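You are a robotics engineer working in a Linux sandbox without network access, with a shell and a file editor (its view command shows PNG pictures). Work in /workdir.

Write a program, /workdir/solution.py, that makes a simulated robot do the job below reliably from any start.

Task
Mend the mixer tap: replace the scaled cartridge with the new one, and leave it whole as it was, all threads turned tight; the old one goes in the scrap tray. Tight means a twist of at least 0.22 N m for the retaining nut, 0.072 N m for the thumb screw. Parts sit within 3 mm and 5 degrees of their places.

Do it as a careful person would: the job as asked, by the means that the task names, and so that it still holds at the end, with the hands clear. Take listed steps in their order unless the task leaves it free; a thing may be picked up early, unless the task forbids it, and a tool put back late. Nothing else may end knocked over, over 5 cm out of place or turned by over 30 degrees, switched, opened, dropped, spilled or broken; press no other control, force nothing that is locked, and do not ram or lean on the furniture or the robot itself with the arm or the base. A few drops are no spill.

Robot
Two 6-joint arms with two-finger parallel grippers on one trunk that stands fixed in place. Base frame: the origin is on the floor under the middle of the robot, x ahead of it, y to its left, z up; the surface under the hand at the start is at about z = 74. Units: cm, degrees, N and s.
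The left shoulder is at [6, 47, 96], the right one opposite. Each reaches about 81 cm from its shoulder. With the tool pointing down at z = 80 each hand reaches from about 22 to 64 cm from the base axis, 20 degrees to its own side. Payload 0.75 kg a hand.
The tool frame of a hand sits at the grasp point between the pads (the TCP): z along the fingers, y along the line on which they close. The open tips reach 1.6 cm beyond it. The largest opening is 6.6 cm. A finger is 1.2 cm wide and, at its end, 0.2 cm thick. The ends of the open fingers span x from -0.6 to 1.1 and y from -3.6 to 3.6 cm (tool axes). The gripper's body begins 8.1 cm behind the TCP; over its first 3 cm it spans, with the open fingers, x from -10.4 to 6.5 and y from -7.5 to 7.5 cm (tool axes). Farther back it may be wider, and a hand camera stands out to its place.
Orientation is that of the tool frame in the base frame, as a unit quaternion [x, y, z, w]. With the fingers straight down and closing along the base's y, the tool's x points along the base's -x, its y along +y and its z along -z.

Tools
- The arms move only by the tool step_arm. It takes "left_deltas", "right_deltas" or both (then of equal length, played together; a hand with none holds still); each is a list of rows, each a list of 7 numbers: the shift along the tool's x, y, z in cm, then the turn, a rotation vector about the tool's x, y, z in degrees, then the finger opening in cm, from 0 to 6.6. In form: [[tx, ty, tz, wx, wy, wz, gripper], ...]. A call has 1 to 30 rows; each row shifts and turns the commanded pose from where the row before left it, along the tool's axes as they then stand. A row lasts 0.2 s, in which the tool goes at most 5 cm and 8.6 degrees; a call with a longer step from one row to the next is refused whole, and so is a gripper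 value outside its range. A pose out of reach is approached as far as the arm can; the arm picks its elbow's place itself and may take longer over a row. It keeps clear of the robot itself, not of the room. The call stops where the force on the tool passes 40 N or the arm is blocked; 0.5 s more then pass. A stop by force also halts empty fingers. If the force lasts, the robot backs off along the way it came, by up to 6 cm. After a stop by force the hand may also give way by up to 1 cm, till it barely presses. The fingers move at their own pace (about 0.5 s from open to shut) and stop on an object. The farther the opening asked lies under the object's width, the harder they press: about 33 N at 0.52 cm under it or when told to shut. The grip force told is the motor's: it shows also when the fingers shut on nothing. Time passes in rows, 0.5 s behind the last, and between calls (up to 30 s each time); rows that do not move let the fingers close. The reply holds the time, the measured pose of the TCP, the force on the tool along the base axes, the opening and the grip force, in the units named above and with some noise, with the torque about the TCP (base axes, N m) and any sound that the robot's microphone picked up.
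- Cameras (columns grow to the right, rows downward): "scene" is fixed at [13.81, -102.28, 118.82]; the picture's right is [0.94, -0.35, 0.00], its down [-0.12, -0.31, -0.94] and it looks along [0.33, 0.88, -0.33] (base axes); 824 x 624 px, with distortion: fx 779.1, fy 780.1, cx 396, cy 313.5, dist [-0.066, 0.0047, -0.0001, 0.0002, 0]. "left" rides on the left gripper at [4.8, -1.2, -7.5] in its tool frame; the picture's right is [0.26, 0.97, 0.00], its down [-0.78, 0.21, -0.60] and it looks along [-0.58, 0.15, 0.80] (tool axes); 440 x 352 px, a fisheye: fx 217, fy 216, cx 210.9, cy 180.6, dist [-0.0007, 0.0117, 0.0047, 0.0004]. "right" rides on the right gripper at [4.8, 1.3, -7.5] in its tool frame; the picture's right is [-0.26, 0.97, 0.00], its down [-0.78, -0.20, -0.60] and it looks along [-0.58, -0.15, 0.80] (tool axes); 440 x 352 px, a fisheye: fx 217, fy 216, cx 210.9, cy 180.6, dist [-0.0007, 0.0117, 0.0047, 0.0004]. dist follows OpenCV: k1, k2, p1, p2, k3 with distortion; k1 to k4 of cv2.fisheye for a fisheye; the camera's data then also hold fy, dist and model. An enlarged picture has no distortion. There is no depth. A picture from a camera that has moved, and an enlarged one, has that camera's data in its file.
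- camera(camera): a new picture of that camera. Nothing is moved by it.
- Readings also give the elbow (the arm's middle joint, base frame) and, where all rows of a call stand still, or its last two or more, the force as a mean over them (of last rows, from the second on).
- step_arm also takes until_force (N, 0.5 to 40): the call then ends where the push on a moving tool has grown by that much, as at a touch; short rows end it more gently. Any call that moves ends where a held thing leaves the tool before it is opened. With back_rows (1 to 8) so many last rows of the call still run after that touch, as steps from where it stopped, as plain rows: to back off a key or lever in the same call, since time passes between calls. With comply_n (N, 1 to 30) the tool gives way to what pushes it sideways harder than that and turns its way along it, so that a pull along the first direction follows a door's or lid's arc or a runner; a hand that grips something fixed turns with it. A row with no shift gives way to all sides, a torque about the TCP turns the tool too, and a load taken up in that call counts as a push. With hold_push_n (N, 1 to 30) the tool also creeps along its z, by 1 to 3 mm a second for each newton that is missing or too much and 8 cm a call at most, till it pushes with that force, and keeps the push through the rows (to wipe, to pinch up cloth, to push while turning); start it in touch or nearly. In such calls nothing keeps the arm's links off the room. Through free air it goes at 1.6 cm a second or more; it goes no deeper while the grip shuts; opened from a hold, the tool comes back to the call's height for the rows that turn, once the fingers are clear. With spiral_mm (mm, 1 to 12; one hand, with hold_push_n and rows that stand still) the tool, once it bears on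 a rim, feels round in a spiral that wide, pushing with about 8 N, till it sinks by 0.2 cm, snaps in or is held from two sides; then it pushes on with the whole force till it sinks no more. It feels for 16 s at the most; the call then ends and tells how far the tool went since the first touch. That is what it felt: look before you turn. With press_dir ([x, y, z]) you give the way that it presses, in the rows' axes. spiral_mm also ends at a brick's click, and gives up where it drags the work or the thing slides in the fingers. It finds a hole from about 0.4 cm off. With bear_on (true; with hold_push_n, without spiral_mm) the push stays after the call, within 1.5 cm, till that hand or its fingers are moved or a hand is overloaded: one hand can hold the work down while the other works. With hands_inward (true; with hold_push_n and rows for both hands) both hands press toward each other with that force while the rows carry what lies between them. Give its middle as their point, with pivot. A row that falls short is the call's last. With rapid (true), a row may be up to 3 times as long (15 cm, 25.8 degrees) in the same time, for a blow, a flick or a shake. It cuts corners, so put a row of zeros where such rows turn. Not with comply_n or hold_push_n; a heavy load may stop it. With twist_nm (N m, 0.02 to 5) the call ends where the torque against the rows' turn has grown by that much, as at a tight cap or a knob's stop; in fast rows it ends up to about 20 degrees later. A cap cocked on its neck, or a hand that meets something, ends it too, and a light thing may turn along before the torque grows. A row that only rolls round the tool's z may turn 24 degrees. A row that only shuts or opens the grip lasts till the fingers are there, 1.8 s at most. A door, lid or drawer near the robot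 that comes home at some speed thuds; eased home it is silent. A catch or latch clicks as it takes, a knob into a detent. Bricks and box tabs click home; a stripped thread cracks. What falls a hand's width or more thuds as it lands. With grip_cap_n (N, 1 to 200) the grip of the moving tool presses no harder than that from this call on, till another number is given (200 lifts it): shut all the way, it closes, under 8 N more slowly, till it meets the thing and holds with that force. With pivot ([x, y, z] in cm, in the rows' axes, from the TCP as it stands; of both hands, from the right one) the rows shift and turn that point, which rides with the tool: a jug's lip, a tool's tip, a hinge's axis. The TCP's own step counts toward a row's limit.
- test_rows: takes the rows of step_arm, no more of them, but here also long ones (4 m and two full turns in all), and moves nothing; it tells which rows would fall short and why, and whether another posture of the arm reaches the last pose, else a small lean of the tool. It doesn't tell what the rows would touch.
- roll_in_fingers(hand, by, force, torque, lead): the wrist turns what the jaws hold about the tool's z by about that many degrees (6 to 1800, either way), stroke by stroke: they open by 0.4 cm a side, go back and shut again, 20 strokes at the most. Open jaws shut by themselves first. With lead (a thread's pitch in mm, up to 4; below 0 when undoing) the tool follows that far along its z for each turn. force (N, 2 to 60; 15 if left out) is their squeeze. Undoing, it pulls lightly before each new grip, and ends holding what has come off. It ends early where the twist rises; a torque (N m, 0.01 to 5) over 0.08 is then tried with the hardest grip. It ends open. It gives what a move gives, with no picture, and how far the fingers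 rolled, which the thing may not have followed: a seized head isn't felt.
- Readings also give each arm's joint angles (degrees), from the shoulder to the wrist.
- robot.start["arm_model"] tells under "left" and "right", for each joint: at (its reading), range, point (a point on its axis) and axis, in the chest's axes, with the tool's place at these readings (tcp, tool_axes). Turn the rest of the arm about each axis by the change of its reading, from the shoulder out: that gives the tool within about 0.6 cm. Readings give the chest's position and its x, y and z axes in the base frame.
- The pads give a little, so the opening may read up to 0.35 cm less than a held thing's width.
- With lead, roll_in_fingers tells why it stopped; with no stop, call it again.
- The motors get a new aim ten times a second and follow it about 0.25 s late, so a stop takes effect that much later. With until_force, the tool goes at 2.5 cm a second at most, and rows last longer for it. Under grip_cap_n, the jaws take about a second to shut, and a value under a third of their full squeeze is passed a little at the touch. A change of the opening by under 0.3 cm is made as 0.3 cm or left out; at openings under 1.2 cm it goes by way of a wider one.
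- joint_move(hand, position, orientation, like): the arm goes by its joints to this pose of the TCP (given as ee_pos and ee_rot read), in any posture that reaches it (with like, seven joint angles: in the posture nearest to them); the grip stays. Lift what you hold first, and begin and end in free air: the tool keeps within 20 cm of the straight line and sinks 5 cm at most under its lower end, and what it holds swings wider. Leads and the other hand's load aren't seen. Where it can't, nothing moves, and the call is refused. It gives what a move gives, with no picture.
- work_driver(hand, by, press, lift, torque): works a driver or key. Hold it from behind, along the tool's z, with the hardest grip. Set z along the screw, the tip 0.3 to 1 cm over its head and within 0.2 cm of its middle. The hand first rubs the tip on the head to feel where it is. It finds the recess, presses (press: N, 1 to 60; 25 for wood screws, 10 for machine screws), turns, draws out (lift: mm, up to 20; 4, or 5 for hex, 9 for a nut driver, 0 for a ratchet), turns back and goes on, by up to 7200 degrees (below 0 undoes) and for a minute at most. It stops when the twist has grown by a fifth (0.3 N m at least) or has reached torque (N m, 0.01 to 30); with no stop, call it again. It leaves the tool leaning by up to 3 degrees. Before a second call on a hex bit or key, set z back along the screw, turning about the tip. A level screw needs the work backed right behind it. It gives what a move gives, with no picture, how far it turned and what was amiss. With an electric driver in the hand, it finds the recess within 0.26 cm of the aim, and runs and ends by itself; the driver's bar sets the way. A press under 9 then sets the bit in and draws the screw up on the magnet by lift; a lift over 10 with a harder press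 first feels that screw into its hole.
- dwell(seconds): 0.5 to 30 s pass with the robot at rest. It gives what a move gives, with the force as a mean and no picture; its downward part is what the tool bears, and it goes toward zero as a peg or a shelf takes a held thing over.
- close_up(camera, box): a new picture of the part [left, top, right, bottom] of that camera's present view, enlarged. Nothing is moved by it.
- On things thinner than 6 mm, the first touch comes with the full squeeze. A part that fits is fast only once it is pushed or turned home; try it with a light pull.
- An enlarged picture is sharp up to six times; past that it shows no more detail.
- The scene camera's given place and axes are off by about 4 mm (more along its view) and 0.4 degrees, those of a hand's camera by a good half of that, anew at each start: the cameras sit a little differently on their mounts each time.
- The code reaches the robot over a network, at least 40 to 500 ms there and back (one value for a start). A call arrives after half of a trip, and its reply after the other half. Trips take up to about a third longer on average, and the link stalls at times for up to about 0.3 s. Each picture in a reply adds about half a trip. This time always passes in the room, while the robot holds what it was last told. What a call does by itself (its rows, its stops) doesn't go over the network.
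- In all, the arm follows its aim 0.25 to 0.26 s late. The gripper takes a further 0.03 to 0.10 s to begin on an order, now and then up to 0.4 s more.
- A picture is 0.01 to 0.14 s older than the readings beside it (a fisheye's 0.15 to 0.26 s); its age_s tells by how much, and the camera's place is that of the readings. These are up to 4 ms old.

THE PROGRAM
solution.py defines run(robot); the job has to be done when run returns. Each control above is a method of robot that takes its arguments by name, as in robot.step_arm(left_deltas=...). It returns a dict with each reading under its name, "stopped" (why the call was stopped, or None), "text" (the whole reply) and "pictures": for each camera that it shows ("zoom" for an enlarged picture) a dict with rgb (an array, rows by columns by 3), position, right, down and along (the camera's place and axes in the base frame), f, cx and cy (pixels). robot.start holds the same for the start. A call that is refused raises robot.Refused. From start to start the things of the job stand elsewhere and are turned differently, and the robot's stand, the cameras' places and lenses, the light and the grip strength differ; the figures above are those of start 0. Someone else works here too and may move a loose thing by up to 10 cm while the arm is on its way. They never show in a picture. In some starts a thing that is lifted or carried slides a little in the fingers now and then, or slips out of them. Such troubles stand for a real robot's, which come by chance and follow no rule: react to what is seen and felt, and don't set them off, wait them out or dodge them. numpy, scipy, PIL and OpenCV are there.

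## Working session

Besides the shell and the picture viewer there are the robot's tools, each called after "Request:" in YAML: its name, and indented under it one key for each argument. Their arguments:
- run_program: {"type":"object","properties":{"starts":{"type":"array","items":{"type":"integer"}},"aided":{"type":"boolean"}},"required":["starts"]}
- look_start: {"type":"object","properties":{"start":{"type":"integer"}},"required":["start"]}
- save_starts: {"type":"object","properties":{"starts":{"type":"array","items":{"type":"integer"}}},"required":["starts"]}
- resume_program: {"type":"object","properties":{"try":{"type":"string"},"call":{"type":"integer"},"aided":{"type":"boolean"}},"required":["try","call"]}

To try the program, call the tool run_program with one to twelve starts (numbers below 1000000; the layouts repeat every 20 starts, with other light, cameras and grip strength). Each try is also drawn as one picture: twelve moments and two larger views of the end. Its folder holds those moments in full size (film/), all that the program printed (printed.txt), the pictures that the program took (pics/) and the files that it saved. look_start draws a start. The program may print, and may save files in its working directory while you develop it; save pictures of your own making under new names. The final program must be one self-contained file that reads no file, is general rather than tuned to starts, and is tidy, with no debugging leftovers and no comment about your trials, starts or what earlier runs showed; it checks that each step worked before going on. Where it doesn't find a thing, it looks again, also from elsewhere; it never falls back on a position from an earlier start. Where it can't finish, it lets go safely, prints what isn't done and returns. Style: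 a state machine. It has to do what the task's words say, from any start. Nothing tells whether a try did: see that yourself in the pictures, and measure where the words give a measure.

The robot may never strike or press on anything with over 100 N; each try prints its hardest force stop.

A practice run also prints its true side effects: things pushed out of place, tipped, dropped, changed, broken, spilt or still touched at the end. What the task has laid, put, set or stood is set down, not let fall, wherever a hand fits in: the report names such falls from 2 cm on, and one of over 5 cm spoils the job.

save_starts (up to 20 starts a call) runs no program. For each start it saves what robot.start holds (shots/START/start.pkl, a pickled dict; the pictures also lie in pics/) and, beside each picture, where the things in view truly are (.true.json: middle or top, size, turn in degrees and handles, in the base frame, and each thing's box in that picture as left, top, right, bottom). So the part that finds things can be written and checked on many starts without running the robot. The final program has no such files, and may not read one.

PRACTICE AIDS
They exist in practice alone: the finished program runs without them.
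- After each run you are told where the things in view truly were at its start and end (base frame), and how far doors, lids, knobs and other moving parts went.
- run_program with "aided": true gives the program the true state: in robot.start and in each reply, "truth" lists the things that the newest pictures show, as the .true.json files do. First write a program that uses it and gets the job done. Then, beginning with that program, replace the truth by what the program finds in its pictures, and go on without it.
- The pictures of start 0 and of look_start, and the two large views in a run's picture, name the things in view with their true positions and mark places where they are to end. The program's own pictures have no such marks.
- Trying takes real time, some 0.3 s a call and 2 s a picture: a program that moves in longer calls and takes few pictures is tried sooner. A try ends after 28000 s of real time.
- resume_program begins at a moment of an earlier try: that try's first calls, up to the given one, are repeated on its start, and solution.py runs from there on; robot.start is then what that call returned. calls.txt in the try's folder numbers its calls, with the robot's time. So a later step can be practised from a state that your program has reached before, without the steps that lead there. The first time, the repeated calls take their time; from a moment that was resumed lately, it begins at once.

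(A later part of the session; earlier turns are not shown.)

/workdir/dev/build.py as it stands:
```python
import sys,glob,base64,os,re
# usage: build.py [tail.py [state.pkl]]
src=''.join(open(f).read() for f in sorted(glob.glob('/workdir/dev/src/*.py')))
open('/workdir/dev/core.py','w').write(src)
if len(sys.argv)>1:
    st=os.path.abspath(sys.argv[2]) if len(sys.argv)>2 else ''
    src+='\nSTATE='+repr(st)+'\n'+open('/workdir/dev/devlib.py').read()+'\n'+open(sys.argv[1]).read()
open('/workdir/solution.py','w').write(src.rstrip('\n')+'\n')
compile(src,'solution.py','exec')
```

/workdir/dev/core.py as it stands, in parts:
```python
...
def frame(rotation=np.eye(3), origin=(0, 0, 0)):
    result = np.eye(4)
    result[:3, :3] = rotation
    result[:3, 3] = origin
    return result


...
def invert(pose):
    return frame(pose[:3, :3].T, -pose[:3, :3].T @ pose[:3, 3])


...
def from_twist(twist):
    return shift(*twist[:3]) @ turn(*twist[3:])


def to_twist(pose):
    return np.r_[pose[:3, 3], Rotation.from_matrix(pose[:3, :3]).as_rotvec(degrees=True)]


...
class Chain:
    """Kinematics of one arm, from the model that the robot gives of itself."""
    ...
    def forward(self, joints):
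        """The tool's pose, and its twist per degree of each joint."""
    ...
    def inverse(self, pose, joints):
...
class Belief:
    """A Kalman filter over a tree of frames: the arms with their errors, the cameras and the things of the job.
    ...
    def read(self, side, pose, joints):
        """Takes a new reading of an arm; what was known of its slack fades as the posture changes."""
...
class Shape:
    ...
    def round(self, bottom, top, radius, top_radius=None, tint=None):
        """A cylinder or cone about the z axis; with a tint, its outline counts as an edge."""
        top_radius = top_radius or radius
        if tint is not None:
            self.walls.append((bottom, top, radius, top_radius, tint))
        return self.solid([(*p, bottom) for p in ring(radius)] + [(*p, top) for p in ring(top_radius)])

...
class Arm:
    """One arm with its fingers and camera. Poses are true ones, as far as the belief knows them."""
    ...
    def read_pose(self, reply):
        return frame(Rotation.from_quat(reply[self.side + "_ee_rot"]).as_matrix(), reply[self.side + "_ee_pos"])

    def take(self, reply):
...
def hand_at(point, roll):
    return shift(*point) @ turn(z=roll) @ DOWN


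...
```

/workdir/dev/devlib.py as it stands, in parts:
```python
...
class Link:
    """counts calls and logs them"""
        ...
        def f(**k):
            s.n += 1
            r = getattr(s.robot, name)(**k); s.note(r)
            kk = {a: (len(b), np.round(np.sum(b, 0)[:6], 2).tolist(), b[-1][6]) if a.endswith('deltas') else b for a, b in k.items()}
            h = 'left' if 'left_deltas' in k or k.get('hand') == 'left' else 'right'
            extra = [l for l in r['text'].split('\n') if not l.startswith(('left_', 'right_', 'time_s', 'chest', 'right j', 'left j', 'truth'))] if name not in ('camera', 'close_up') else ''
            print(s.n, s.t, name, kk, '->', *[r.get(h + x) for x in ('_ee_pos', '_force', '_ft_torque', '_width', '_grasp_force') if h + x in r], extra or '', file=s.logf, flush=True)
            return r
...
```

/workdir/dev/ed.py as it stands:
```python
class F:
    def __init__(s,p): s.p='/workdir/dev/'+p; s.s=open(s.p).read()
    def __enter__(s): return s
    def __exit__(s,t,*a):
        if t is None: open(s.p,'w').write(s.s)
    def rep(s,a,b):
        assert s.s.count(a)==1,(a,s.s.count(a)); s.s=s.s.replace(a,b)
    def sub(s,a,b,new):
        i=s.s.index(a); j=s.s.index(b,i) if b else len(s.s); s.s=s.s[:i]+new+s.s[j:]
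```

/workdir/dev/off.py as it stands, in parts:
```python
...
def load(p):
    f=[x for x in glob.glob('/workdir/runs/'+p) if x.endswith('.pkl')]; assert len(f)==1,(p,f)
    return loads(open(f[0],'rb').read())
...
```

```bash
cd /workdir/dev && cat > id2.py <<'E'
def run(robot):
    L = Link(robot); b = Belief(); arm = Arm(L, b, 'right'); ch = arm.chain
    out = []
    def note(tag, r, cmd):
        arm.take(r)
        aim = ch.inverse(cmd, arm.joints)
        out.append(dict(tag=tag, t=r['time_s'], q=arm.joints.copy(), qr=np.array(r['right_joint angles'])[Chain.JOINTS], cmd=cmd.copy(), aim=aim, pose=arm.read_pose(r), F=arm.force, T=arm.torque, text=r['text']))
    for x in (64.4, 61):
        cmd = hand_at((x, -47, 93.35), 0)
        r = L.joint_move(hand='right', position=cmd[:3, 3].tolist(), orientation=Rotation.from_matrix(cmd[:3, :3]).as_quat().tolist())
        note('jm', r, cmd)
        def step(tag, rows):
            nonlocal cmd
            for row in rows: cmd = cmd @ from_twist(np.array(row, float))
            note(tag, L.step_arm(right_deltas=[[*map(float, row), 3.0] for row in rows]), cmd)
        def jstep(j, d, n=1):
            q = ch.inverse(cmd, arm.joints); e = np.eye(6)[j] * d / n
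            P = [ch.forward(q + e * k)[0] for k in range(n + 1)]
            step(f'j{j}{d:+.2f}', [to_twist(invert(a) @ b) for a, b in zip(P, P[1:])])
        Z = [0] * 6
        for i in range(3): step('zero', [Z])
        for s, n in ((1, 12), (-1, 18), (1, 6)):
            for k in range(n): jstep(1, .2 * s)
        for s, n in ((1, 10), (-1, 14), (1, 4)):
            for k in range(n): jstep(2, .15 * s)
        for s, n in ((1, 8), (-1, 12), (1, 4)):
            for k in range(n): jstep(4, .12 * s)
        for d in (2, -2, 2, -2):
            jstep(1, d, 2); step('zero', [Z]); step('zero', [Z])
        for d in (2, -2):
            jstep(1, d, 8); step('zero', [Z])
        for k in range(8): jstep(5, 20 if k < 4 else -20)
        for s in (1, -1, 1, -1): step('roll', [[0, 0, 0, 0, 0, 20 * s]] * 7)
    pickle.dump(out, open('id.pkl', 'wb'))
E
cd .. && python3 dev/build.py dev/id2.py
```

```text
(no output)
```

Request:
run_program:
  starts: [2]
  aided: true

```text
start 2: the program crashed; ended at 0 s after 1 calls; force stops 0; side effects: none; picture: runs/022_start2/film.png
truly, at the start (base frame, cm): mixer body middle [37.7, 0.2, 80.7], turned -95.0 degrees; new cartridge middle [48.0, -47.1, 77.7], turned -105.0 degrees; mixer lever middle [36.3, 0.3, 90.7], turned -95.0 degrees; dome shroud middle [39.6, 0.0, 87.8], turned -95.0 degrees; screw cover middle [39.6, 0.0, 92.2], turned -95.0 degrees; scrap top [39.2, 26.3, 74.4], turned -111.0 degrees; scrap tray middle [39.2, 26.3, 75.5], turned -111.0 degrees
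truly, at the end (base frame, cm): mixer body middle [37.7, 0.2, 80.7], turned -95.0 degrees; new cartridge middle [48.0, -47.1, 77.7], turned -105.0 degrees; mixer lever middle [36.3, 0.3, 90.7], turned -95.0 degrees; dome shroud middle [39.6, 0.0, 87.8], turned -95.0 degrees; screw cover middle [39.6, 0.0, 92.2], turned -95.0 degrees; scrap top [39.2, 26.3, 74.4], turned -111.0 degrees; scrap tray middle [39.2, 26.3, 75.5], turned -111.0 degrees
Traceback (most recent call last):
  File "solution.py", line 1617, in run
    r = L.joint_move(hand='right', position=cmd[:3, 3].tolist(), orientation=Rotation.from_matrix(cmd[:3, :3]).as_quat().tolist())
  File "solution.py", line 1578, in f
    r = getattr(s.robot, name)(**k); s.note(r)
Refused: it found no way there; nothing moved
```

```bash
cd /workdir && python3 - <<'E'
import pickle, numpy as np
np.set_printoptions(precision=2, suppress=True, linewidth=200)
o = pickle.load(open('runs/022_start2/id.pkl','rb'))
for r in o:
    print(f"{r['tag']:8s}{r['t']:4.0f} z {r['pose'][2,3]:6.2f} x {r['pose'][0,3]:6.2f} aim", r['aim'][[1,2,4]].round(1), 'q', r['qr'][[1,2,4]], 'd', (r['qr']-r['aim'])[[1,2,4]].round(1), 'F %.0f %.0f'%(r['F'][0],r['F'][2]))
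E
```

```text
Traceback (most recent call last):
  File "<stdin>", line 3, in <module>
FileNotFoundError: [Errno 2] No such file or directory: 'runs/022_start2/id.pkl'
```

```bash
cd /workdir/dev && python3 - <<'E'
from ed import F
with F('id2.py') as f:
    f.rep("for x in (64.4, 61):\n        cmd = hand_at((x, -47, 93.35), 0)", "for x in (3.1, 0):\n        cmd = hand_at((61, -47, 93.35), 0)")
    f.rep("        for i in range(3): step('zero', [Z])\n", "        step('out', [[-x / 4, 0, 0, 0, 0, 0]] * 4)\n        for i in range(3): step('zero', [Z])\n")
E
cd .. && python3 dev/build.py dev/id2.py
```

```text
(no output)
```

Request:
run_program:
  starts: [2]
  aided: true

```text
start 2: the program ran to its end; ended at 253 s after 242 calls; force stops 0; side effects: none; picture: runs/023_start2/film.png
truly, at the start (base frame, cm): mixer body middle [37.7, 0.2, 80.7], turned -95.0 degrees; new cartridge middle [48.0, -47.1, 77.7], turned -105.0 degrees; mixer lever middle [36.3, 0.3, 90.7], turned -95.0 degrees; dome shroud middle [39.6, 0.0, 87.8], turned -95.0 degrees; screw cover middle [39.6, 0.0, 92.2], turned -95.0 degrees; scrap top [39.2, 26.3, 74.4], turned -111.0 degrees; scrap tray middle [39.2, 26.3, 75.5], turned -111.0 degrees
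truly, at the end (base frame, cm): mixer body middle [37.7, 0.2, 80.7], turned -95.0 degrees; new cartridge middle [48.0, -47.1, 77.7], turned -105.0 degrees; mixer lever middle [36.3, 0.3, 90.7], turned -95.0 degrees; dome shroud middle [39.6, 0.0, 87.8], turned -95.0 degrees; screw cover middle [39.6, 0.0, 92.2], turned -95.0 degrees; scrap top [39.2, 26.3, 74.4], turned -111.0 degrees; brown parts tray middle [42.3, -37.4, 74.8], turned -105.0 degrees; scrap tray middle [39.2, 26.3, 75.5], turned -111.0 degrees; yellow t-shirt middle [93.3, -45.6, 77.6], its own corners (two of the hem, then the upper outer ends) [[85.4, -46.0, 74.5], [92.6, -45.2, 74.5], [98.2, -55.4, 74.5], [87.8, -37.9, 74.5]], the middle of its top edge [101.7, -47.9, 74.9], 21% lying open; small washing tub middle [93.0, -46.5, 78.5], turned -90.0 degrees
```

```bash
cd /workdir && python3 - <<'E'
import pickle, numpy as np
np.set_printoptions(precision=2, suppress=True, linewidth=200)
o = pickle.load(open('runs/023_start2/id.pkl','rb'))
for r in o[:len(o)//2]:
    print(f"{r['tag']:8s}{r['t']:4.0f} z {r['pose'][2,3]:6.2f} x {r['pose'][0,3]:6.2f} aim", r['aim'][[1,2,4]].round(1), 'q', r['qr'][[1,2,4]], 'd', (r['qr']-r['aim'])[[1,2,4]].round(1), 'F %.0f %.0f'%(r['F'][0],r['F'][2]))
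E
```

```text
jm         2 z  92.57 x  60.58 aim [43.6 46.8 89.6] q [43.9 47.8 89.7] d [0.3 1.  0.1] F -11 -2
out        4 z  92.09 x  63.69 aim [ 60.2  15.2 104.6] q [ 61.1  15.9 105. ] d [0.9 0.7 0.4] F -4 -0
zero       4 z  92.53 x  63.89 aim [ 57.6  20.4 102. ] q [ 61.1  15.  104.9] d [ 3.5 -5.4  2.9] F -5 1
zero       5 z  92.53 x  63.90 aim [ 67.2   1.  111.8] q [ 61.1  15.  104.9] d [-6.1 14.  -6.9] F -6 0
zero       6 z  92.53 x  63.90 aim [ 67.3   0.9 111.9] q [ 61.1  15.  105. ] d [-6.2 14.1 -6.9] F -5 0
j1+0.20    7 z  91.92 x  63.88 aim [ 61.   14.1 105.2] q [ 61.6  15.3 104.8] d [ 0.6  1.2 -0.4] F 3 0
j1+0.20    8 z  90.89 x  63.74 aim [ 58.2  20.1 102.2] q [ 61.6  17.2 103.8] d [ 3.4 -2.9  1.6] F 2 -1
j1+0.20    9 z  91.19 x  63.76 aim [ 64.5   7.8 108.4] q [ 61.6  16.6 104.2] d [-2.9  8.8 -4.2] F -3 -2
j1+0.20   10 z  90.91 x  63.79 aim [ 60.8  15.5 104.5] q [ 61.4  17.5 103.6] d [ 0.6  2.  -0.9] F 7 -1
j1+0.20   11 z  91.59 x  63.78 aim [ 62.1  13.3 105.6] q [ 61.7  15.8 104.6] d [-0.4  2.5 -1. ] F -6 0
j1+0.20   12 z  90.84 x  63.77 aim [ 62.5  13.  105.7] q [ 63.   14.6 105.2] d [ 0.5  1.6 -0.5] F 3 -0
j1+0.20   14 z  89.88 x  63.68 aim [ 66.1   6.1 109.3] q [ 63.1  16.3 104.2] d [-3.  10.2 -5.1] F 8 -1
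j1+0.20   14 z  90.82 x  63.70 aim [ 66.8   5.  109.8] q [ 62.6  15.4 105. ] d [-4.2 10.4 -4.8] F -5 0
j1+0.20   16 z  90.45 x  63.71 aim [ 58.9  21.4 101.5] q [ 63.7  13.9 105.7] d [ 4.8 -7.5  4.2] F -5 1
j1+0.20   16 z  88.80 x  63.57 aim [ 65.7   8.2 108.2] q [ 65.   14.6 105.1] d [-0.7  6.4 -3.1] F 6 -2
j1+0.20   17 z  89.45 x  63.63 aim [ 60.6  18.9 102.8] q [ 63.6  16.  104.4] d [ 3.  -2.9  1.6] F -3 -1
j1+0.20   18 z  89.62 x  63.68 aim [ 62.   16.4 104.1] q [ 63.8  15.3 104.7] d [ 1.8 -1.1  0.6] F 4 1
j1-0.20   19 z  90.15 x  63.65 aim [ 63.   14.  105.3] q [ 63.5  14.8 105.2] d [ 0.5  0.8 -0.1] F -5 0
j1-0.20   20 z  90.33 x  63.74 aim [ 63.1  13.4 105.6] q [ 63.8  13.9 105.5] d [ 0.7  0.5 -0.1] F 0 0
j1-0.20   21 z  90.81 x  63.89 aim [ 63.3  12.5 106. ] q [ 63.7  13.1 105.7] d [ 0.4  0.6 -0.3] F -4 1
j1-0.20   22 z  90.84 x  63.85 aim [ 60.6  17.5 103.5] q [ 64.   12.5 106.1] d [ 3.4 -5.   2.6] F -2 2
j1-0.20   23 z  90.85 x  63.82 aim [ 61.7  14.9 104.8] q [ 64.1  12.3 106.3] d [ 2.4 -2.6  1.5] F -1 0
j1-0.20   24 z  91.06 x  63.74 aim [ 70.7  -3.5 114.1] q [ 63.9  12.4 106.5] d [-6.8 15.9 -7.6] F -1 -1
j1-0.20   25 z  91.42 x  63.80 aim [ 62.3  12.9 105.8] q [ 63.6  12.1 106.6] d [ 1.3 -0.8  0.8] F -1 0
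j1-0.20   26 z  91.54 x  63.85 aim [55.9 25.5 99.5] q [ 63.5  12.1 106.4] d [  7.6 -13.4   6.9] F -2 1
j1-0.20   27 z  91.54 x  63.84 aim [ 61.9  13.  105.7] q [ 63.6  12.  106.5] d [ 1.7 -1.   0.8] F -1 -0
j1-0.20   28 z  91.78 x  63.88 aim [ 58.6  19.2 102.6] q [ 63.3  12.  106.5] d [ 4.7 -7.2  3.9] F -1 -0
j1-0.20   29 z  91.84 x  63.91 aim [ 58.   20.1 102.2] q [ 63.4  11.7 106.6] d [ 5.4 -8.4  4.4] F -0 -1
j1-0.20   30 z  91.84 x  63.91 aim [ 63.6   8.3 108.1] q [ 63.5  11.5 106.7] d [-0.1  3.2 -1.4] F 1 -1
j1-0.20   31 z  91.84 x  63.91 aim [ 60.6  13.9 105.3] q [ 63.5  11.4 106.7] d [ 2.9 -2.5  1.4] F 0 -1
j1-0.20   32 z  91.85 x  63.90 aim [ 67.2   0.1 112.3] q [ 63.6  11.4 106.8] d [-3.6 11.3 -5.5] F -0 -2
j1-0.20   33 z  91.86 x  63.90 aim [ 66.7   0.9 111.9] q [ 63.3  12.  106.5] d [-3.4 11.1 -5.4] F 0 -2
j1-0.20   34 z  91.89 x  63.90 aim [ 60.8  12.3 106.1] q [ 63.3  11.9 106.5] d [ 2.5 -0.4  0.4] F 0 -2
j1-0.20   35 z  91.92 x  63.91 aim [ 56.2  21.2 101.6] q [ 63.4  11.5 106.7] d [ 7.2 -9.7  5.1] F 1 -3
j1-0.20   36 z  91.97 x  63.90 aim [ 59.2  14.8 104.8] q [ 63.5  11.4 106.8] d [ 4.3 -3.4  2. ] F 1 -4
j1+0.20   37 z  91.94 x  63.88 aim [ 64.3   4.8 109.9] q [ 63.5  11.3 106.8] d [-0.8  6.5 -3.1] F 1 -3
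j1+0.20   38 z  91.82 x  63.90 aim [ 65.7   2.5 111. ] q [ 63.6  11.4 106.8] d [-2.1  8.9 -4.2] F 2 -2
j1+0.20   39 z  91.43 x  63.90 aim [ 65.2   3.8 110.4] q [ 63.9  11.5 106.6] d [-1.3  7.7 -3.8] F 2 -5
j1+0.20   40 z  91.33 x  63.84 aim [ 60.8  13.1 105.7] q [ 63.7  12.2 106.4] d [ 2.9 -0.9  0.7] F 3 -2
j1+0.20   41 z  91.29 x  63.81 aim [ 62.2  10.6 107. ] q [ 63.4  12.8 106.2] d [ 1.2  2.2 -0.8] F 1 -2
j1+0.20   42 z  91.06 x  63.88 aim [ 65.9   3.6 110.5] q [ 63.3  13.5 105.6] d [-2.6  9.9 -4.9] F 2 -3
j2+0.15   43 z  90.63 x  63.72 aim [55.2 25.4 99.6] q [ 63.1  14.8 105.2] d [  7.9 -10.6   5.6] F 6 -1
j2+0.15   44 z  91.92 x  63.83 aim [ 65.1   5.6 109.6] q [ 62.   14.5 105.3] d [-3.1  8.9 -4.3] F -2 -0
j2+0.15   46 z  90.60 x  63.72 aim [ 66.    3.9 110.6] q [ 62.3  16.5 104.2] d [-3.7 12.6 -6.4] F 7 -2
j2+0.15   46 z  92.17 x  63.80 aim [ 62.9  10.3 107.4] q [ 61.6  14.7 105.3] d [-1.3  4.4 -2.1] F -5 2
j2+0.15   48 z  90.49 x  63.62 aim [ 61.6  13.1 106.1] q [ 62.2  16.9 104.3] d [ 0.6  3.8 -1.8] F 9 -2
j2+0.15   49 z  90.53 x  63.60 aim [ 64.3   7.7 108.9] q [ 62.   17.2 104.2] d [-2.3  9.5 -4.7] F 10 -2
j2+0.15   50 z  90.59 x  63.58 aim [ 69.7  -3.  114.4] q [ 61.7  17.6 104. ] d [ -8.   20.6 -10.4] F -2 -2
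j2+0.15   51 z  90.64 x  63.53 aim [ 65.8   5.1 110.4] q [ 61.6  17.8 104.1] d [-4.2 12.7 -6.3] F 4 -2
j2+0.15   52 z  91.41 x  63.53 aim [ 62.7  11.5 107.2] q [ 61.6  16.2 105.2] d [-1.1  4.7 -2. ] F -3 -0
j2+0.15   53 z  91.41 x  63.53 aim [ 62.7  11.6 107.3] q [ 61.7  16.1 105.2] d [-1.   4.5 -2.1] F -0 1
j2-0.15   54 z  91.75 x  63.62 aim [ 70.1  -3.5 114.8] q [ 61.9  14.8 105.7] d [-8.2 18.3 -9.1] F -5 -0
j2-0.15   55 z  91.70 x  63.59 aim [ 63.1  10.6 107.6] q [ 62.5  13.9 106.3] d [-0.6  3.3 -1.3] F -4 -0
j2-0.15   56 z  90.08 x  63.42 aim [ 62.3  11.9 106.9] q [ 63.2  15.6 105.4] d [ 0.9  3.7 -1.5] F 7 -2
j2-0.15   57 z  90.91 x  63.62 aim [ 62.9  10.6 107.5] q [ 62.3  15.8 105. ] d [-0.6  5.2 -2.5] F -1 -2
j2-0.15   58 z  91.94 x  63.69 aim [ 59.5  17.3 104. ] q [ 62.   14.4 105.8] d [ 2.5 -2.9  1.8] F -5 0
j2-0.15   59 z  92.11 x  63.74 aim [ 62.2  11.8 106.7] q [ 62.   13.9 105.9] d [-0.2  2.1 -0.8] F -4 0
j2-0.15   60 z  91.97 x  63.78 aim [ 69.5  -3.3 114.2] q [ 62.4  13.4 106.1] d [-7.1 16.7 -8.1] F 2 0
j2-0.15   61 z  92.18 x  63.81 aim [ 61.5  12.8 106. ] q [ 62.4  13.1 106.2] d [0.9 0.3 0.2] F -0 1
j2-0.15   62 z  92.17 x  63.82 aim [ 59.4  17.  103.8] q [ 62.4  13.2 106.1] d [ 3.  -3.8  2.3] F 0 0
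j2-0.15   63 z  92.31 x  63.82 aim [ 65.2   5.1 109.8] q [ 62.1  13.4 106. ] d [-3.1  8.3 -3.8] F -3 0
j2-0.15   64 z  92.38 x  63.86 aim [55.1 25.4 99.4] q [ 62.2  13.  106.1] d [  7.1 -12.4   6.7] F -3 0
j2-0.15   65 z  92.55 x  63.94 aim [54.8 25.7 99.2] q [ 62.5  12.1 106.4] d [  7.7 -13.6   7.2] F -1 2
j2-0.15   66 z  92.54 x  63.94 aim [ 69.3  -3.6 113.9] q [ 62.5  12.2 106.3] d [-6.8 15.8 -7.6] F 0 1
j2-0.15   67 z  92.57 x  63.96 aim [54.7 25.7 99.1] q [ 62.2  12.6 106.1] d [  7.5 -13.1   7. ] F -2 0
j2+0.15   68 z  92.70 x  64.02 aim [ 61.4  12.3 105.9] q [ 62.2  12.5 106. ] d [0.8 0.2 0.1] F -3 1
j2+0.15   69 z  92.25 x  63.95 aim [54.9 25.6 99.3] q [ 62.9  11.9 106.4] d [  8.  -13.7   7.1] F 1 -1
j2+0.15   70 z  91.59 x  63.94 aim [ 64.4   6.5 109. ] q [ 62.   15.  104.6] d [-2.4  8.5 -4.4] F -1 -2
j2+0.15   71 z  91.74 x  63.95 aim [ 55.9  23.9 100.3] q [ 62.1  14.4 105. ] d [ 6.2 -9.5  4.7] F 3 -0
j4+0.12   72 z  90.95 x  63.71 aim [ 64.8   6.  109.4] q [ 61.7  16.9 104.1] d [-3.1 10.9 -5.3] F 10 -2
j4+0.12   73 z  92.00 x  63.82 aim [ 61.   13.6 105.7] q [ 61.3  15.6 104.8] d [ 0.3  2.  -0.9] F -3 -2
j4+0.12   74 z  91.76 x  63.70 aim [ 65.3   4.9 110.2] q [ 61.4  16.  104.8] d [-3.9 11.1 -5.4] F -3 -2
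j4+0.12   75 z  91.95 x  63.72 aim [ 63.    9.6 108. ] q [ 61.4  15.6 105. ] d [-1.6  6.  -3. ] F -4 -1
j4+0.12   76 z  91.46 x  63.64 aim [ 66.1   3.2 111.3] q [ 61.5  16.3 104.8] d [-4.6 13.1 -6.5] F 7 -2
j4+0.12   78 z  92.49 x  63.63 aim [ 62.9   9.7 108.1] q [ 61.1  15.  105.8] d [-1.8  5.3 -2.3] F -6 0
j4+0.12   78 z  92.53 x  63.65 aim [ 63.4   8.6 108.8] q [ 61.2  14.8 105.8] d [-2.2  6.2 -3. ] F -4 1
j4+0.12   80 z  92.49 x  63.63 aim [ 64.6   6.4 110.1] q [ 61.3  14.7 105.9] d [-3.3  8.3 -4.2] F -5 1
j4-0.12   80 z  92.47 x  63.66 aim [ 61.5  12.6 106.8] q [ 61.3  14.7 105.8] d [-0.2  2.1 -1. ] F -5 0
j4-0.12   82 z  92.42 x  63.65 aim [ 62.9   9.8 108.1] q [ 61.6  14.2 106.1] d [-1.3  4.4 -2. ] F -5 0
j4-0.12   82 z  92.66 x  63.81 aim [ 66.1   3.2 111.3] q [ 61.8  13.3 106.2] d [-4.3 10.1 -5.1] F -3 1
j4-0.12   84 z  92.42 x  63.74 aim [ 65.6   4.3 110.6] q [ 62.5  12.5 106.7] d [-3.1  8.2 -3.9] F -2 1
j4-0.12   84 z  92.46 x  63.75 aim [ 64.7   6.1 109.6] q [ 62.5  12.3 106.8] d [-2.2  6.2 -2.8] F -2 1
j4-0.12   86 z  92.42 x  63.79 aim [ 62.9   9.8 107.6] q [ 62.5  12.3 106.7] d [-0.4  2.5 -0.9] F -2 2
j4-0.12   86 z  92.42 x  63.80 aim [ 62.7  10.2 107.3] q [ 62.6  12.2 106.7] d [-0.1  2.  -0.6] F -2 1
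j4-0.12   88 z  92.50 x  63.87 aim [ 58.3  19.1 102.7] q [ 62.5  12.2 106.5] d [ 4.2 -6.9  3.8] F -2 1
j4-0.12   88 z  92.44 x  63.95 aim [ 62.9   9.7 107.3] q [ 62.6  12.1 106.4] d [-0.3  2.4 -0.9] F -2 1
j4-0.12   90 z  92.49 x  63.98 aim [ 63.2   9.1 107.5] q [ 62.6  12.1 106.3] d [-0.6  3.  -1.2] F -2 1
j4-0.12   90 z  92.48 x  63.98 aim [ 59.1  17.4 103.2] q [ 62.6  12.  106.4] d [ 3.5 -5.4  3.2] F -2 2
j4-0.12   92 z  92.40 x  63.99 aim [ 62.9   9.8 106.9] q [ 62.7  12.1 106.3] d [-0.2  2.3 -0.6] F -3 2
j4+0.12   92 z  92.39 x  64.00 aim [ 61.2  13.1 105.4] q [ 62.9  11.7 106.5] d [ 1.7 -1.4  1.1] F -0 2
j4+0.12   94 z  92.16 x  63.96 aim [ 63.3   8.9 107.6] q [ 63.2  11.4 106.6] d [-0.1  2.5 -1. ] F -0 0
j4+0.12   94 z  92.12 x  63.96 aim [ 65.4   4.7 109.8] q [ 63.2  11.5 106.5] d [-2.2  6.8 -3.3] F 0 -0
j4+0.12   96 z  92.11 x  63.96 aim [ 64.2   7.1 108.8] q [ 63.2  11.6 106.5] d [-1.   4.5 -2.3] F -1 0
j1+2.00   97 z  88.67 x  63.51 aim [ 63.5  12.5 106. ] q [ 66.   12.9 106.2] d [2.5 0.4 0.2] F 4 -4
zero      98 z  88.93 x  63.62 aim [ 63.5  12.6 106. ] q [ 65.5  13.3 105.8] d [ 2.   0.7 -0.2] F 4 -3
zero      98 z  88.95 x  63.62 aim [ 62.3  15.  104.8] q [ 65.5  13.3 105.8] d [ 3.2 -1.7  1. ] F 3 -3
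j1-2.00  100 z  90.47 x  63.62 aim [ 63.8   7.9 108.4] q [ 64.   13.2 106.3] d [ 0.2  5.3 -2.1] F 1 -3
zero     101 z  90.54 x  63.63 aim [ 64.1   7.3 108.6] q [ 64.   13.2 106.3] d [-0.1  5.9 -2.3] F 1 -4
zero     102 z  90.59 x  63.64 aim [ 60.7  14.2 105.2] q [ 63.9  13.1 106.3] d [ 3.2 -1.1  1.1] F 2 -4
j1+2.00  103 z  89.42 x  63.72 aim [ 62.9  13.8 105.4] q [ 65.   13.4 105.6] d [ 2.1 -0.4  0.2] F 2 -2
zero     104 z  89.40 x  63.70 aim [ 63.3  12.9 105.8] q [ 65.   13.4 105.6] d [ 1.7  0.5 -0.2] F 4 -2
zero     105 z  89.41 x  63.70 aim [ 67.8   3.8 110.4] q [ 65.   13.5 105.6] d [-2.8  9.7 -4.8] F 3 -2
j1-2.00  106 z  91.11 x  63.75 aim [ 65.4   4.6 110. ] q [ 63.   14.1 105.6] d [-2.4  9.5 -4.4] F 0 -2
zero     107 z  91.18 x  63.82 aim [ 68.2  -0.9 112.8] q [ 63.4  13.1 106. ] d [-4.8 14.  -6.8] F 3 -2
zero     108 z  91.19 x  63.82 aim [ 63.4   8.8 107.9] q [ 63.3  13.1 106. ] d [-0.1  4.3 -1.9] F 4 -2
j1+2.00  110 z  90.55 x  63.71 aim [ 67.3   4.9 109.9] q [ 63.  15. 105.] d [-4.3 10.1 -4.9] F -6 0
zero     111 z  90.56 x  63.71 aim [ 64.5  10.6 107. ] q [ 63.   15.  105.1] d [-1.5  4.4 -1.9] F -6 -0
j1-2.00  114 z  92.14 x  63.86 aim [ 62.   11.5 106.5] q [ 62.7  12.5 106.4] d [ 0.7  1.  -0.1] F -2 -0
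zero     115 z  92.37 x  63.88 aim [55.  25.7 99.3] q [ 62.6  12.4 106.4] d [  7.6 -13.3   7.1] F -1 1
j5+20.00 116 z  92.21 x  63.86 aim [ 60.7  14.2 105.2] q [ 62.7  12.5 106.3] d [ 2.  -1.7  1.1] F -2 0
j5+20.00 116 z  90.68 x  63.74 aim [ 61.4  12.8 105.9] q [ 63.5  13.8 105.7] d [ 2.1  1.  -0.2] F 5 -3
j5+20.00 118 z  92.09 x  63.89 aim [ 58.6  18.4 103. ] q [ 61.8  14.4 105.2] d [ 3.2 -4.   2.2] F 3 1
j5+20.00 119 z  91.37 x  63.81 aim [ 69.5  -3.5 114.1] q [ 61.9  15.7 104.6] d [-7.6 19.2 -9.5] F 0 -2
j5-20.00 120 z  92.05 x  63.87 aim [ 63.3   8.8 107.9] q [ 61.4  15.4 104.7] d [-1.9  6.6 -3.2] F -5 -2
j5-20.00 121 z  92.64 x  63.97 aim [ 62.3  11.  106.8] q [ 61.8  13.3 105.6] d [-0.5  2.3 -1.2] F -4 0
j5-20.00 122 z  91.30 x  63.84 aim [ 60.9  13.7 105.4] q [ 63.7  12.1 106.4] d [ 2.8 -1.6  1. ] F 2 -4
j5-20.00 123 z  91.80 x  63.92 aim [ 59.   17.6 103.4] q [ 62.1  14.3 105.1] d [ 3.1 -3.3  1.7] F -2 -1
roll     125 z  90.89 x  63.76 aim [ 63.9   7.6 108.4] q [ 61.4  17.6 103.5] d [-2.5 10.  -4.9] F 9 -2
roll     127 z  92.68 x  64.00 aim [ 62.8   9.9 107.4] q [ 61.2  14.5 105. ] d [-1.6  4.6 -2.4] F -5 1
roll     129 z  92.05 x  63.91 aim [ 62.4  10.6 106.9] q [ 61.3  15.5 104.5] d [-1.1  4.9 -2.4] F -4 0
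roll     131 z  92.38 x  63.91 aim [ 61.9  11.8 106.4] q [ 61.3  14.8 105. ] d [-0.6  3.  -1.4] F -6 0
```

```bash
cd /workdir && python3 - <<'E'
import pickle, numpy as np
np.set_printoptions(precision=2, suppress=True, linewidth=200)
o = pickle.load(open('runs/023_start2/id.pkl','rb'))
for r in o[len(o)//2:]:
    print(f"{r['tag']:8s} z {r['pose'][2,3]:6.2f} x {r['pose'][0,3]:6.2f} q", r['qr'][[1,2,4]], 'd', (r['qr']-r['aim'])[[1,2,4]].round(1), 'F %.0f %.0f'%(r['F'][0],r['F'][2]))
print(set(l for r in o for l in r['text'].split('\n') if not l.startswith(('left','right','time','chest','truth'))))
E
```

```text
jm       z  90.77 x  60.50 q [45.9 47.6 89.7] d [2.3 0.8 0.1] F 8 -2
out      z  90.82 x  60.46 q [45.7 48.  89.4] d [ 2.1  1.2 -0.2] F 3 -3
zero     z  90.86 x  60.50 q [45.7 48.  89.4] d [ 2.1  1.2 -0.2] F 4 -3
zero     z  90.90 x  60.52 q [45.6 47.9 89.4] d [ 2.   1.1 -0.2] F 4 -3
zero     z  90.95 x  60.54 q [45.6 47.9 89.4] d [ 2.   1.1 -0.2] F 4 -3
j1+0.20  z  91.23 x  60.65 q [45.6 47.4 89.6] d [1.8 0.6 0. ] F -4 -2
j1+0.20  z  91.32 x  60.68 q [45.6 47.3 89.7] d [1.6 0.5 0.1] F 2 -1
j1+0.20  z  91.30 x  60.76 q [45.6 47.3 89.4] d [ 1.4  0.5 -0.2] F 2 -2
j1+0.20  z  91.31 x  60.76 q [45.6 47.3 89.4] d [ 1.2  0.5 -0.2] F -2 -0
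j1+0.20  z  91.32 x  60.73 q [45.6 47.2 89.5] d [ 1.   0.4 -0.1] F -6 -0
j1+0.20  z  91.32 x  60.74 q [45.6 47.2 89.5] d [ 0.8  0.4 -0.1] F -8 -1
j1+0.20  z  91.32 x  60.76 q [45.6 47.3 89.5] d [ 0.6  0.5 -0.1] F 2 3
j1+0.20  z  91.30 x  60.74 q [45.6 47.3 89.5] d [ 0.4  0.5 -0.1] F -1 2
j1+0.20  z  91.16 x  60.74 q [45.6 47.5 89.3] d [ 0.2  0.7 -0.3] F 3 3
j1+0.20  z  90.79 x  60.61 q [46.  47.5 89.5] d [ 0.4  0.7 -0.1] F -10 -1
j1+0.20  z  90.56 x  60.55 q [46.3 47.3 89.8] d [0.5 0.5 0.2] F -13 -2
j1+0.20  z  90.55 x  60.58 q [46.3 47.4 89.7] d [0.3 0.6 0.1] F -1 2
j1-0.20  z  90.53 x  60.58 q [46.3 47.4 89.7] d [0.5 0.6 0.1] F -6 0
j1-0.20  z  90.59 x  60.63 q [46.5 46.9 90. ] d [0.9 0.1 0.4] F -13 -2
j1-0.20  z  90.51 x  60.62 q [46.5 47.1 89.8] d [1.1 0.3 0.2] F 6 1
j1-0.20  z  90.34 x  60.65 q [46.5 47.4 89.5] d [ 1.3  0.6 -0.1] F 0 -0
j1-0.20  z  90.35 x  60.62 q [46.5 47.3 89.6] d [1.5 0.5 0. ] F -2 -2
j1-0.20  z  90.25 x  60.58 q [46.5 47.7 89.3] d [ 1.7  0.9 -0.3] F 13 0
j1-0.20  z  90.22 x  60.59 q [46.4 47.8 89.2] d [ 1.8  1.  -0.4] F 4 -3
j1-0.20  z  90.25 x  60.53 q [46.4 47.7 89.4] d [ 2.   0.9 -0.2] F 2 -3
j1-0.20  z  90.39 x  60.55 q [46.4 47.5 89.6] d [2.2 0.7 0. ] F 9 -2
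j1-0.20  z  90.42 x  60.56 q [46.4 47.5 89.6] d [2.4 0.7 0. ] F 2 -4
j1-0.20  z  90.76 x  60.62 q [46.  47.5 89.5] d [ 2.2  0.7 -0.1] F 12 -1
j1-0.20  z  90.80 x  60.61 q [46.  47.5 89.5] d [ 2.4  0.7 -0.1] F 3 -3
j1-0.20  z  91.08 x  60.67 q [45.7 47.5 89.5] d [ 2.3  0.7 -0.1] F 9 -1
j1-0.20  z  91.15 x  60.66 q [45.6 47.5 89.5] d [ 2.4  0.7 -0.1] F 7 -2
j1-0.20  z  91.64 x  60.78 q [45.1 47.5 89.3] d [ 2.1  0.7 -0.3] F 15 -0
j1-0.20  z  91.66 x  60.78 q [45.1 47.5 89.3] d [ 2.3  0.7 -0.3] F 9 -2
j1-0.20  z  91.93 x  60.77 q [44.9 47.4 89.5] d [ 2.3  0.6 -0.1] F 16 0
j1-0.20  z  92.03 x  60.80 q [44.7 47.5 89.2] d [ 2.3  0.7 -0.4] F 9 -2
j1+0.20  z  92.06 x  60.80 q [44.7 47.5 89.3] d [ 2.1  0.7 -0.3] F 10 0
j1+0.20  z  92.04 x  60.77 q [44.6 47.6 89.2] d [ 1.8  0.8 -0.4] F 1 -4
j1+0.20  z  92.05 x  60.78 q [44.6 47.5 89.3] d [ 1.6  0.7 -0.3] F -4 -3
j1+0.20  z  92.18 x  60.78 q [44.6 47.3 89.6] d [1.4 0.5 0. ] F -6 -2
j1+0.20  z  92.19 x  60.80 q [44.6 47.4 89.5] d [ 1.2  0.6 -0.1] F 8 1
j1+0.20  z  92.27 x  60.83 q [44.6 47.2 89.6] d [1.  0.4 0. ] F -10 -2
j2+0.15  z  92.37 x  60.80 q [44.6 47.  89.8] d [1.  0.  0.2] F 5 2
j2+0.15  z  92.19 x  60.74 q [44.6 47.3 89.6] d [1.  0.2 0. ] F 2 1
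j2+0.15  z  91.89 x  60.67 q [44.6 48.  89.1] d [ 1.   0.7 -0.5] F 8 1
j2+0.15  z  91.90 x  60.63 q [44.6 48.  89.3] d [ 1.   0.6 -0.3] F -3 -1
j2+0.15  z  91.90 x  60.63 q [44.6 48.  89.3] d [ 1.   0.4 -0.3] F 3 1
j2+0.15  z  91.87 x  60.51 q [44.6 48.  89.7] d [1.  0.3 0.1] F -5 -1
j2+0.15  z  91.75 x  60.50 q [44.6 48.3 89.4] d [ 1.   0.4 -0.2] F 7 2
j2+0.15  z  91.47 x  60.38 q [44.6 48.8 89.1] d [ 1.   0.8 -0.5] F -2 -1
j2+0.15  z  91.64 x  60.33 q [44.6 48.5 89.7] d [1.  0.3 0.1] F -10 -2
j2+0.15  z  91.64 x  60.37 q [44.6 48.5 89.5] d [ 1.   0.2 -0.1] F 4 2
j2-0.15  z  91.63 x  60.36 q [44.6 48.5 89.5] d [ 1.   0.3 -0.1] F 4 1
j2-0.15  z  91.75 x  60.39 q [44.6 48.2 89.8] d [1.  0.2 0.2] F -11 -2
j2-0.15  z  91.88 x  60.43 q [44.6 47.8 90. ] d [ 1.  -0.1  0.4] F -13 -1
j2-0.15  z  91.88 x  60.46 q [44.6 47.8 89.9] d [1.  0.1 0.3] F -9 -0
j2-0.15  z  91.89 x  60.47 q [44.7 47.8 89.9] d [1.1 0.2 0.3] F -8 -1
j2-0.15  z  91.90 x  60.59 q [44.6 47.8 89.5] d [ 1.   0.4 -0.1] F 6 2
j2-0.15  z  91.90 x  60.59 q [44.6 47.8 89.5] d [ 1.   0.5 -0.1] F -1 -0
j2-0.15  z  92.04 x  60.61 q [44.7 47.5 89.8] d [1.1 0.4 0.2] F -10 -2
j2-0.15  z  92.04 x  60.65 q [44.7 47.5 89.7] d [1.1 0.5 0.1] F -0 -1
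j2-0.15  z  92.18 x  60.71 q [44.7 47.2 89.8] d [1.1 0.4 0.2] F -8 -3
j2-0.15  z  92.20 x  60.72 q [44.7 47.2 89.9] d [1.1 0.5 0.3] F -4 -1
j2-0.15  z  92.21 x  60.74 q [44.7 47.1 89.9] d [1.1 0.6 0.3] F -8 -3
j2-0.15  z  92.56 x  60.98 q [44.7 46.5 89.9] d [1.1 0.1 0.3] F 3 2
j2-0.15  z  92.55 x  61.00 q [44.7 46.5 89.8] d [1.1 0.3 0.2] F 5 1
j2+0.15  z  92.40 x  60.95 q [44.7 46.8 89.6] d [1.1 0.4 0. ] F 9 1
j2+0.15  z  92.20 x  60.94 q [44.7 47.2 89.3] d [ 1.1  0.7 -0.3] F 9 2
j2+0.15  z  92.12 x  60.86 q [44.7 47.4 89.3] d [ 1.1  0.7 -0.3] F 9 2
j2+0.15  z  92.12 x  60.85 q [44.6 47.4 89.3] d [ 1.   0.6 -0.3] F 8 2
j4+0.12  z  92.23 x  60.76 q [44.7 47.2 89.8] d [1.1 0.4 0.1] F 1 0
j4+0.12  z  92.23 x  60.75 q [44.7 47.2 89.8] d [1.1 0.4 0. ] F 0 -0
j4+0.12  z  92.23 x  60.75 q [44.7 47.2 89.8] d [ 1.1  0.4 -0.1] F 1 1
j4+0.12  z  92.01 x  60.68 q [44.6 47.6 89.6] d [ 1.   0.8 -0.4] F 3 -1
j4+0.12  z  92.02 x  60.68 q [44.6 47.6 89.6] d [ 1.   0.8 -0.6] F 0 -0
j4+0.12  z  92.04 x  60.52 q [44.7 47.6 90. ] d [ 1.1  0.8 -0.3] F -5 -2
j4+0.12  z  92.06 x  60.49 q [44.7 47.6 90.1] d [ 1.1  0.8 -0.3] F -7 -2
j4+0.12  z  92.07 x  60.50 q [44.7 47.5 90.1] d [ 1.1  0.7 -0.4] F -8 -2
j4-0.12  z  92.08 x  60.51 q [44.7 47.5 90.1] d [ 1.1  0.7 -0.3] F -6 -2
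j4-0.12  z  92.09 x  60.51 q [44.7 47.5 90.2] d [ 1.1  0.7 -0.1] F -7 -2
j4-0.12  z  92.07 x  60.52 q [44.7 47.4 90.2] d [1.1 0.6 0. ] F -7 -2
j4-0.12  z  92.08 x  60.52 q [44.7 47.4 90.2] d [1.1 0.6 0.2] F -1 0
j4-0.12  z  92.08 x  60.53 q [44.7 47.4 90.2] d [1.1 0.6 0.3] F 1 -0
j4-0.12  z  92.09 x  60.54 q [44.7 47.4 90.2] d [1.1 0.6 0.4] F -6 0
j4-0.12  z  92.25 x  60.66 q [44.7 47.1 90.1] d [1.1 0.3 0.4] F -3 1
j4-0.12  z  92.25 x  60.78 q [44.7 47.1 89.8] d [1.1 0.3 0.2] F -2 0
j4-0.12  z  92.25 x  60.78 q [44.7 47.1 89.8] d [1.1 0.3 0.4] F -0 1
j4-0.12  z  92.25 x  60.86 q [44.7 47.1 89.5] d [1.1 0.3 0.2] F -1 0
j4-0.12  z  92.25 x  60.87 q [44.7 47.1 89.5] d [1.1 0.3 0.3] F -1 1
j4-0.12  z  92.25 x  60.88 q [44.7 47.1 89.5] d [1.1 0.3 0.4] F -7 -1
j4+0.12  z  92.25 x  60.88 q [44.7 47.1 89.5] d [1.1 0.3 0.3] F -3 -1
j4+0.12  z  92.25 x  60.88 q [44.7 47.1 89.5] d [1.1 0.3 0.2] F -0 1
j4+0.12  z  92.25 x  60.88 q [44.7 47.1 89.5] d [1.1 0.3 0.1] F 1 0
j4+0.12  z  92.00 x  60.80 q [44.7 47.5 89.3] d [ 1.1  0.7 -0.3] F -2 -1
j1+2.00  z  90.98 x  60.73 q [45.8 47.4 89.4] d [ 0.2  0.6 -0.2] F -2 2
zero     z  90.95 x  60.72 q [45.8 47.4 89.4] d [ 0.2  0.6 -0.2] F -3 2
zero     z  90.93 x  60.72 q [45.9 47.4 89.3] d [ 0.3  0.6 -0.3] F -2 1
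j1-2.00  z  90.93 x  60.60 q [45.9 47.4 89.7] d [2.3 0.6 0.1] F 1 -3
zero     z  90.98 x  60.61 q [45.8 47.4 89.7] d [2.2 0.6 0.1] F 2 -3
zero     z  91.02 x  60.63 q [45.8 47.4 89.8] d [2.2 0.6 0.2] F 1 -3
j1+2.00  z  90.71 x  60.62 q [46.2 47.3 89.7] d [0.6 0.5 0.1] F -11 -2
zero     z  90.71 x  60.62 q [46.2 47.3 89.7] d [0.6 0.5 0.1] F -9 -1
zero     z  90.70 x  60.63 q [46.2 47.2 89.7] d [0.6 0.4 0.1] F -10 0
j1-2.00  z  90.96 x  60.68 q [45.9 47.3 89.6] d [2.3 0.5 0. ] F 12 -1
zero     z  90.99 x  60.69 q [45.9 47.3 89.6] d [2.3 0.5 0. ] F 11 -1
zero     z  91.03 x  60.71 q [45.9 47.3 89.6] d [2.3 0.5 0. ] F 11 -2
j1+2.00  z  90.91 x  60.73 q [46.  47.3 89.4] d [ 0.4  0.5 -0.2] F 2 2
zero     z  90.88 x  60.73 q [46.  47.3 89.4] d [ 0.4  0.5 -0.2] F 2 3
j1-2.00  z  90.98 x  60.64 q [46.  47.1 89.9] d [2.4 0.3 0.3] F 10 -1
zero     z  91.19 x  60.78 q [45.8 47.1 89.6] d [2.2 0.3 0. ] F 15 0
j5+20.00 z  91.24 x  60.65 q [45.7 47.1 89.9] d [2.1 0.3 0.3] F 6 -2
j5+20.00 z  91.27 x  60.73 q [45.7 47.1 89.7] d [2.1 0.3 0.1] F 7 -1
j5+20.00 z  91.34 x  60.73 q [45.7 47.  89.8] d [2.1 0.2 0.2] F 9 -0
j5+20.00 z  91.43 x  60.76 q [45.7 46.8 89.9] d [ 2.1 -0.   0.3] F 1 -2
j5-20.00 z  91.46 x  60.80 q [45.6 46.8 89.8] d [ 2.  -0.   0.2] F 9 -1
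j5-20.00 z  91.48 x  60.80 q [45.6 46.8 89.8] d [ 2.  -0.   0.2] F 8 -1
j5-20.00 z  91.46 x  60.77 q [45.6 47.  89.7] d [2.  0.2 0.1] F 14 1
j5-20.00 z  91.30 x  60.71 q [45.5 47.3 89.6] d [1.9 0.5 0. ] F 14 -1
roll     z  91.25 x  60.77 q [45.5 47.6 89.1] d [ 1.9  0.6 -0.3] F 10 -1
roll     z  91.41 x  60.68 q [45.4 47.3 89.7] d [1.8 0.5 0.1] F -4 -3
roll     z  91.58 x  60.78 q [45.4 47.1 89.7] d [1.8 0.1 0.3] F -3 -3
roll     z  91.58 x  60.83 q [45.4 47.1 89.5] d [ 1.8  0.3 -0.1] F 3 -1
set()
```

```bash
cd /workdir/dev && python3 - <<'E'
import pickle, numpy as np
exec(open('core.py').read())
np.set_printoptions(precision=2, suppress=True, linewidth=200)
s = pickle.load(open('../shots/2/start.pkl','rb')); ch = Chain(s,'right')
o = pickle.load(open('../runs/023_start2/id.pkl','rb')); o=o[len(o)//2:]
o2 = pickle.load(open('../runs/021_start2/id.pkl','rb'))
for name,oo in (('47',o),('28',o2[:64]),('44',o2[64:128]),('83',o2[128:])):
  for g in (1e-6,.01,.05,.1,.2):
    for qd in (6,3,2):
        X=[];Y=[]
        for r in oo:
            c=r['cmd']; q=Rotation.from_matrix(c[:3,:3]).as_quat().round(qd)
            P=frame(Rotation.from_quat(q).as_matrix(), np.round(c[:3,3]/g)*g)
            a=ch.inverse(P,r['qr']); X.append(np.r_[(a-r['qr'])[[1,2,4]],1]); Y.append([r['F'][0],r['F'][2]])
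        X=np.array(X);Y=np.array(Y); c,*_=np.linalg.lstsq(X,Y,rcond=None)
        print(name,g,qd,'res',(Y-X@c).std(0),'of',Y.std(0),'coef',c[:3,0])
E
```

```text
47 1e-06 6 res [5.06 1.28] of [6.93 1.68] coef [-7.4   7.67 13.81]
47 1e-06 3 res [5.06 1.28] of [6.93 1.68] coef [-7.35  7.56 13.87]
47 1e-06 2 res [5.06 1.27] of [6.93 1.68] coef [-7.48  8.64 12.99]
47 0.01 6 res [5.05 1.28] of [6.93 1.68] coef [-7.42  7.62 13.82]
47 0.01 3 res [5.05 1.28] of [6.93 1.68] coef [-7.37  7.52 13.88]
47 0.01 2 res [5.06 1.28] of [6.93 1.68] coef [-7.52  8.57 12.98]
47 0.05 6 res [5.12 1.28] of [6.93 1.68] coef [-7.46  6.74 13.17]
47 0.05 3 res [5.12 1.28] of [6.93 1.68] coef [-7.39  6.63 13.31]
47 0.05 2 res [5.13 1.28] of [6.93 1.68] coef [-7.61  7.82 12.17]
47 0.1 6 res [5.14 1.28] of [6.93 1.68] coef [-6.76  5.16 12.  ]
47 0.1 3 res [5.14 1.28] of [6.93 1.68] coef [-6.7   5.07 12.01]
47 0.1 2 res [5.17 1.28] of [6.93 1.68] coef [-6.91  6.12 10.4 ]
47 0.2 6 res [5.16 1.28] of [6.93 1.68] coef [-6.7   4.68 11.37]
47 0.2 3 res [5.15 1.28] of [6.93 1.68] coef [-6.63  4.68 11.44]
47 0.2 2 res [5.21 1.29] of [6.93 1.68] coef [-7.09  4.46  8.78]
28 1e-06 6 res [6.77 1.73] of [9.56 1.98] coef [-9.24  2.   -0.61]
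28 1e-06 3 res [6.77 1.73] of [9.56 1.98] coef [-9.24  2.   -0.61]
28 1e-06 2 res [6.77 1.73] of [9.56 1.98] coef [-9.24  2.   -0.62]
28 0.01 6 res [6.77 1.73] of [9.56 1.98] coef [-9.24  2.   -0.61]
28 0.01 3 res [6.77 1.73] of [9.56 1.98] coef [-9.24  2.   -0.61]
28 0.01 2 res [6.77 1.73] of [9.56 1.98] coef [-9.24  2.   -0.62]
28 0.05 6 res [6.77 1.73] of [9.56 1.98] coef [-9.24  2.   -0.61]
28 0.05 3 res [6.77 1.73] of [9.56 1.98] coef [-9.24  2.   -0.61]
28 0.05 2 res [6.77 1.73] of [9.56 1.98] coef [-9.24  2.   -0.62]
28 0.1 6 res [6.91 1.78] of [9.56 1.98] coef [-10.03   3.25   3.97]
28 0.1 3 res [6.91 1.78] of [9.56 1.98] coef [-10.03   3.25   3.97]
28 0.1 2 res [6.91 1.78] of [9.56 1.98] coef [-10.03   3.25   3.96]
28 0.2 6 res [6.63 1.68] of [9.56 1.98] coef [-9.01  0.22 -4.89]
28 0.2 3 res [6.63 1.68] of [9.56 1.98] coef [-9.01  0.22 -4.89]
28 0.2 2 res [6.63 1.68] of [9.56 1.98] coef [-9.01  0.22 -4.89]
44 1e-06 6 res [4.14 0.98] of [8.19 1.74] coef [-8.58 21.93 20.81]
44 1e-06 3 res [4.14 0.98] of [8.19 1.74] coef [-8.58 21.93 20.81]
44 1e-06 2 res [4.14 0.98] of [8.19 1.74] coef [-8.58 21.93 20.82]
44 0.01 6 res [4.14 0.98] of [8.19 1.74] coef [-8.58 21.93 20.81]
44 0.01 3 res [4.14 0.98] of [8.19 1.74] coef [-8.58 21.93 20.81]
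44 0.01 2 res [4.14 0.98] of [8.19 1.74] coef [-8.58 21.93 20.82]
44 0.05 6 res [4.14 0.98] of [8.19 1.74] coef [-8.58 21.93 20.81]
44 0.05 3 res [4.14 0.98] of [8.19 1.74] coef [-8.58 21.93 20.81]
44 0.05 2 res [4.14 0.98] of [8.19 1.74] coef [-8.58 21.93 20.82]
44 0.1 6 res [4.16 0.99] of [8.19 1.74] coef [-8.42 21.8  20.35]
44 0.1 3 res [4.16 0.99] of [8.19 1.74] coef [-8.42 21.8  20.35]
44 0.1 2 res [4.16 0.99] of [8.19 1.74] coef [-8.42 21.8  20.36]
44 0.2 6 res [4.37 1.14] of [8.19 1.74] coef [ -2.54   1.56 -16.49]
44 0.2 3 res [4.37 1.14] of [8.19 1.74] coef [ -2.54   1.56 -16.49]
44 0.2 2 res [4.37 1.14] of [8.19 1.74] coef [ -2.54   1.56 -16.49]
83 1e-06 6 res [1.77 0.56] of [4.36 1.57] coef [-5.06 11.27  1.9 ]
83 1e-06 3 res [1.77 0.56] of [4.36 1.57] coef [-5.06 11.27  1.9 ]
83 1e-06 2 res [1.77 0.56] of [4.36 1.57] coef [-5.06 11.27  1.9 ]
83 0.01 6 res [1.77 0.56] of [4.36 1.57] coef [-5.06 11.27  1.9 ]
83 0.01 3 res [1.77 0.56] of [4.36 1.57] coef [-5.06 11.27  1.9 ]
83 0.01 2 res [1.77 0.56] of [4.36 1.57] coef [-5.06 11.27  1.9 ]
83 0.05 6 res [1.77 0.56] of [4.36 1.57] coef [-5.06 11.27  1.9 ]
83 0.05 3 res [1.77 0.56] of [4.36 1.57] coef [-5.06 11.27  1.9 ]
83 0.05 2 res [1.77 0.56] of [4.36 1.57] coef [-5.06 11.27  1.9 ]
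83 0.1 6 res [1.82 0.6 ] of [4.36 1.57] coef [-5.11 12.05  3.54]
83 0.1 3 res [1.82 0.6 ] of [4.36 1.57] coef [-5.11 12.05  3.54]
83 0.1 2 res [1.82 0.6 ] of [4.36 1.57] coef [-5.11 12.05  3.54]
83 0.2 6 res [1.77 0.57] of [4.36 1.57] coef [-5.44 10.85  1.61]
83 0.2 3 res [1.77 0.57] of [4.36 1.57] coef [-5.44 10.85  1.61]
83 0.2 2 res [1.77 0.57] of [4.36 1.57] coef [-5.44 10.85  1.61]
```

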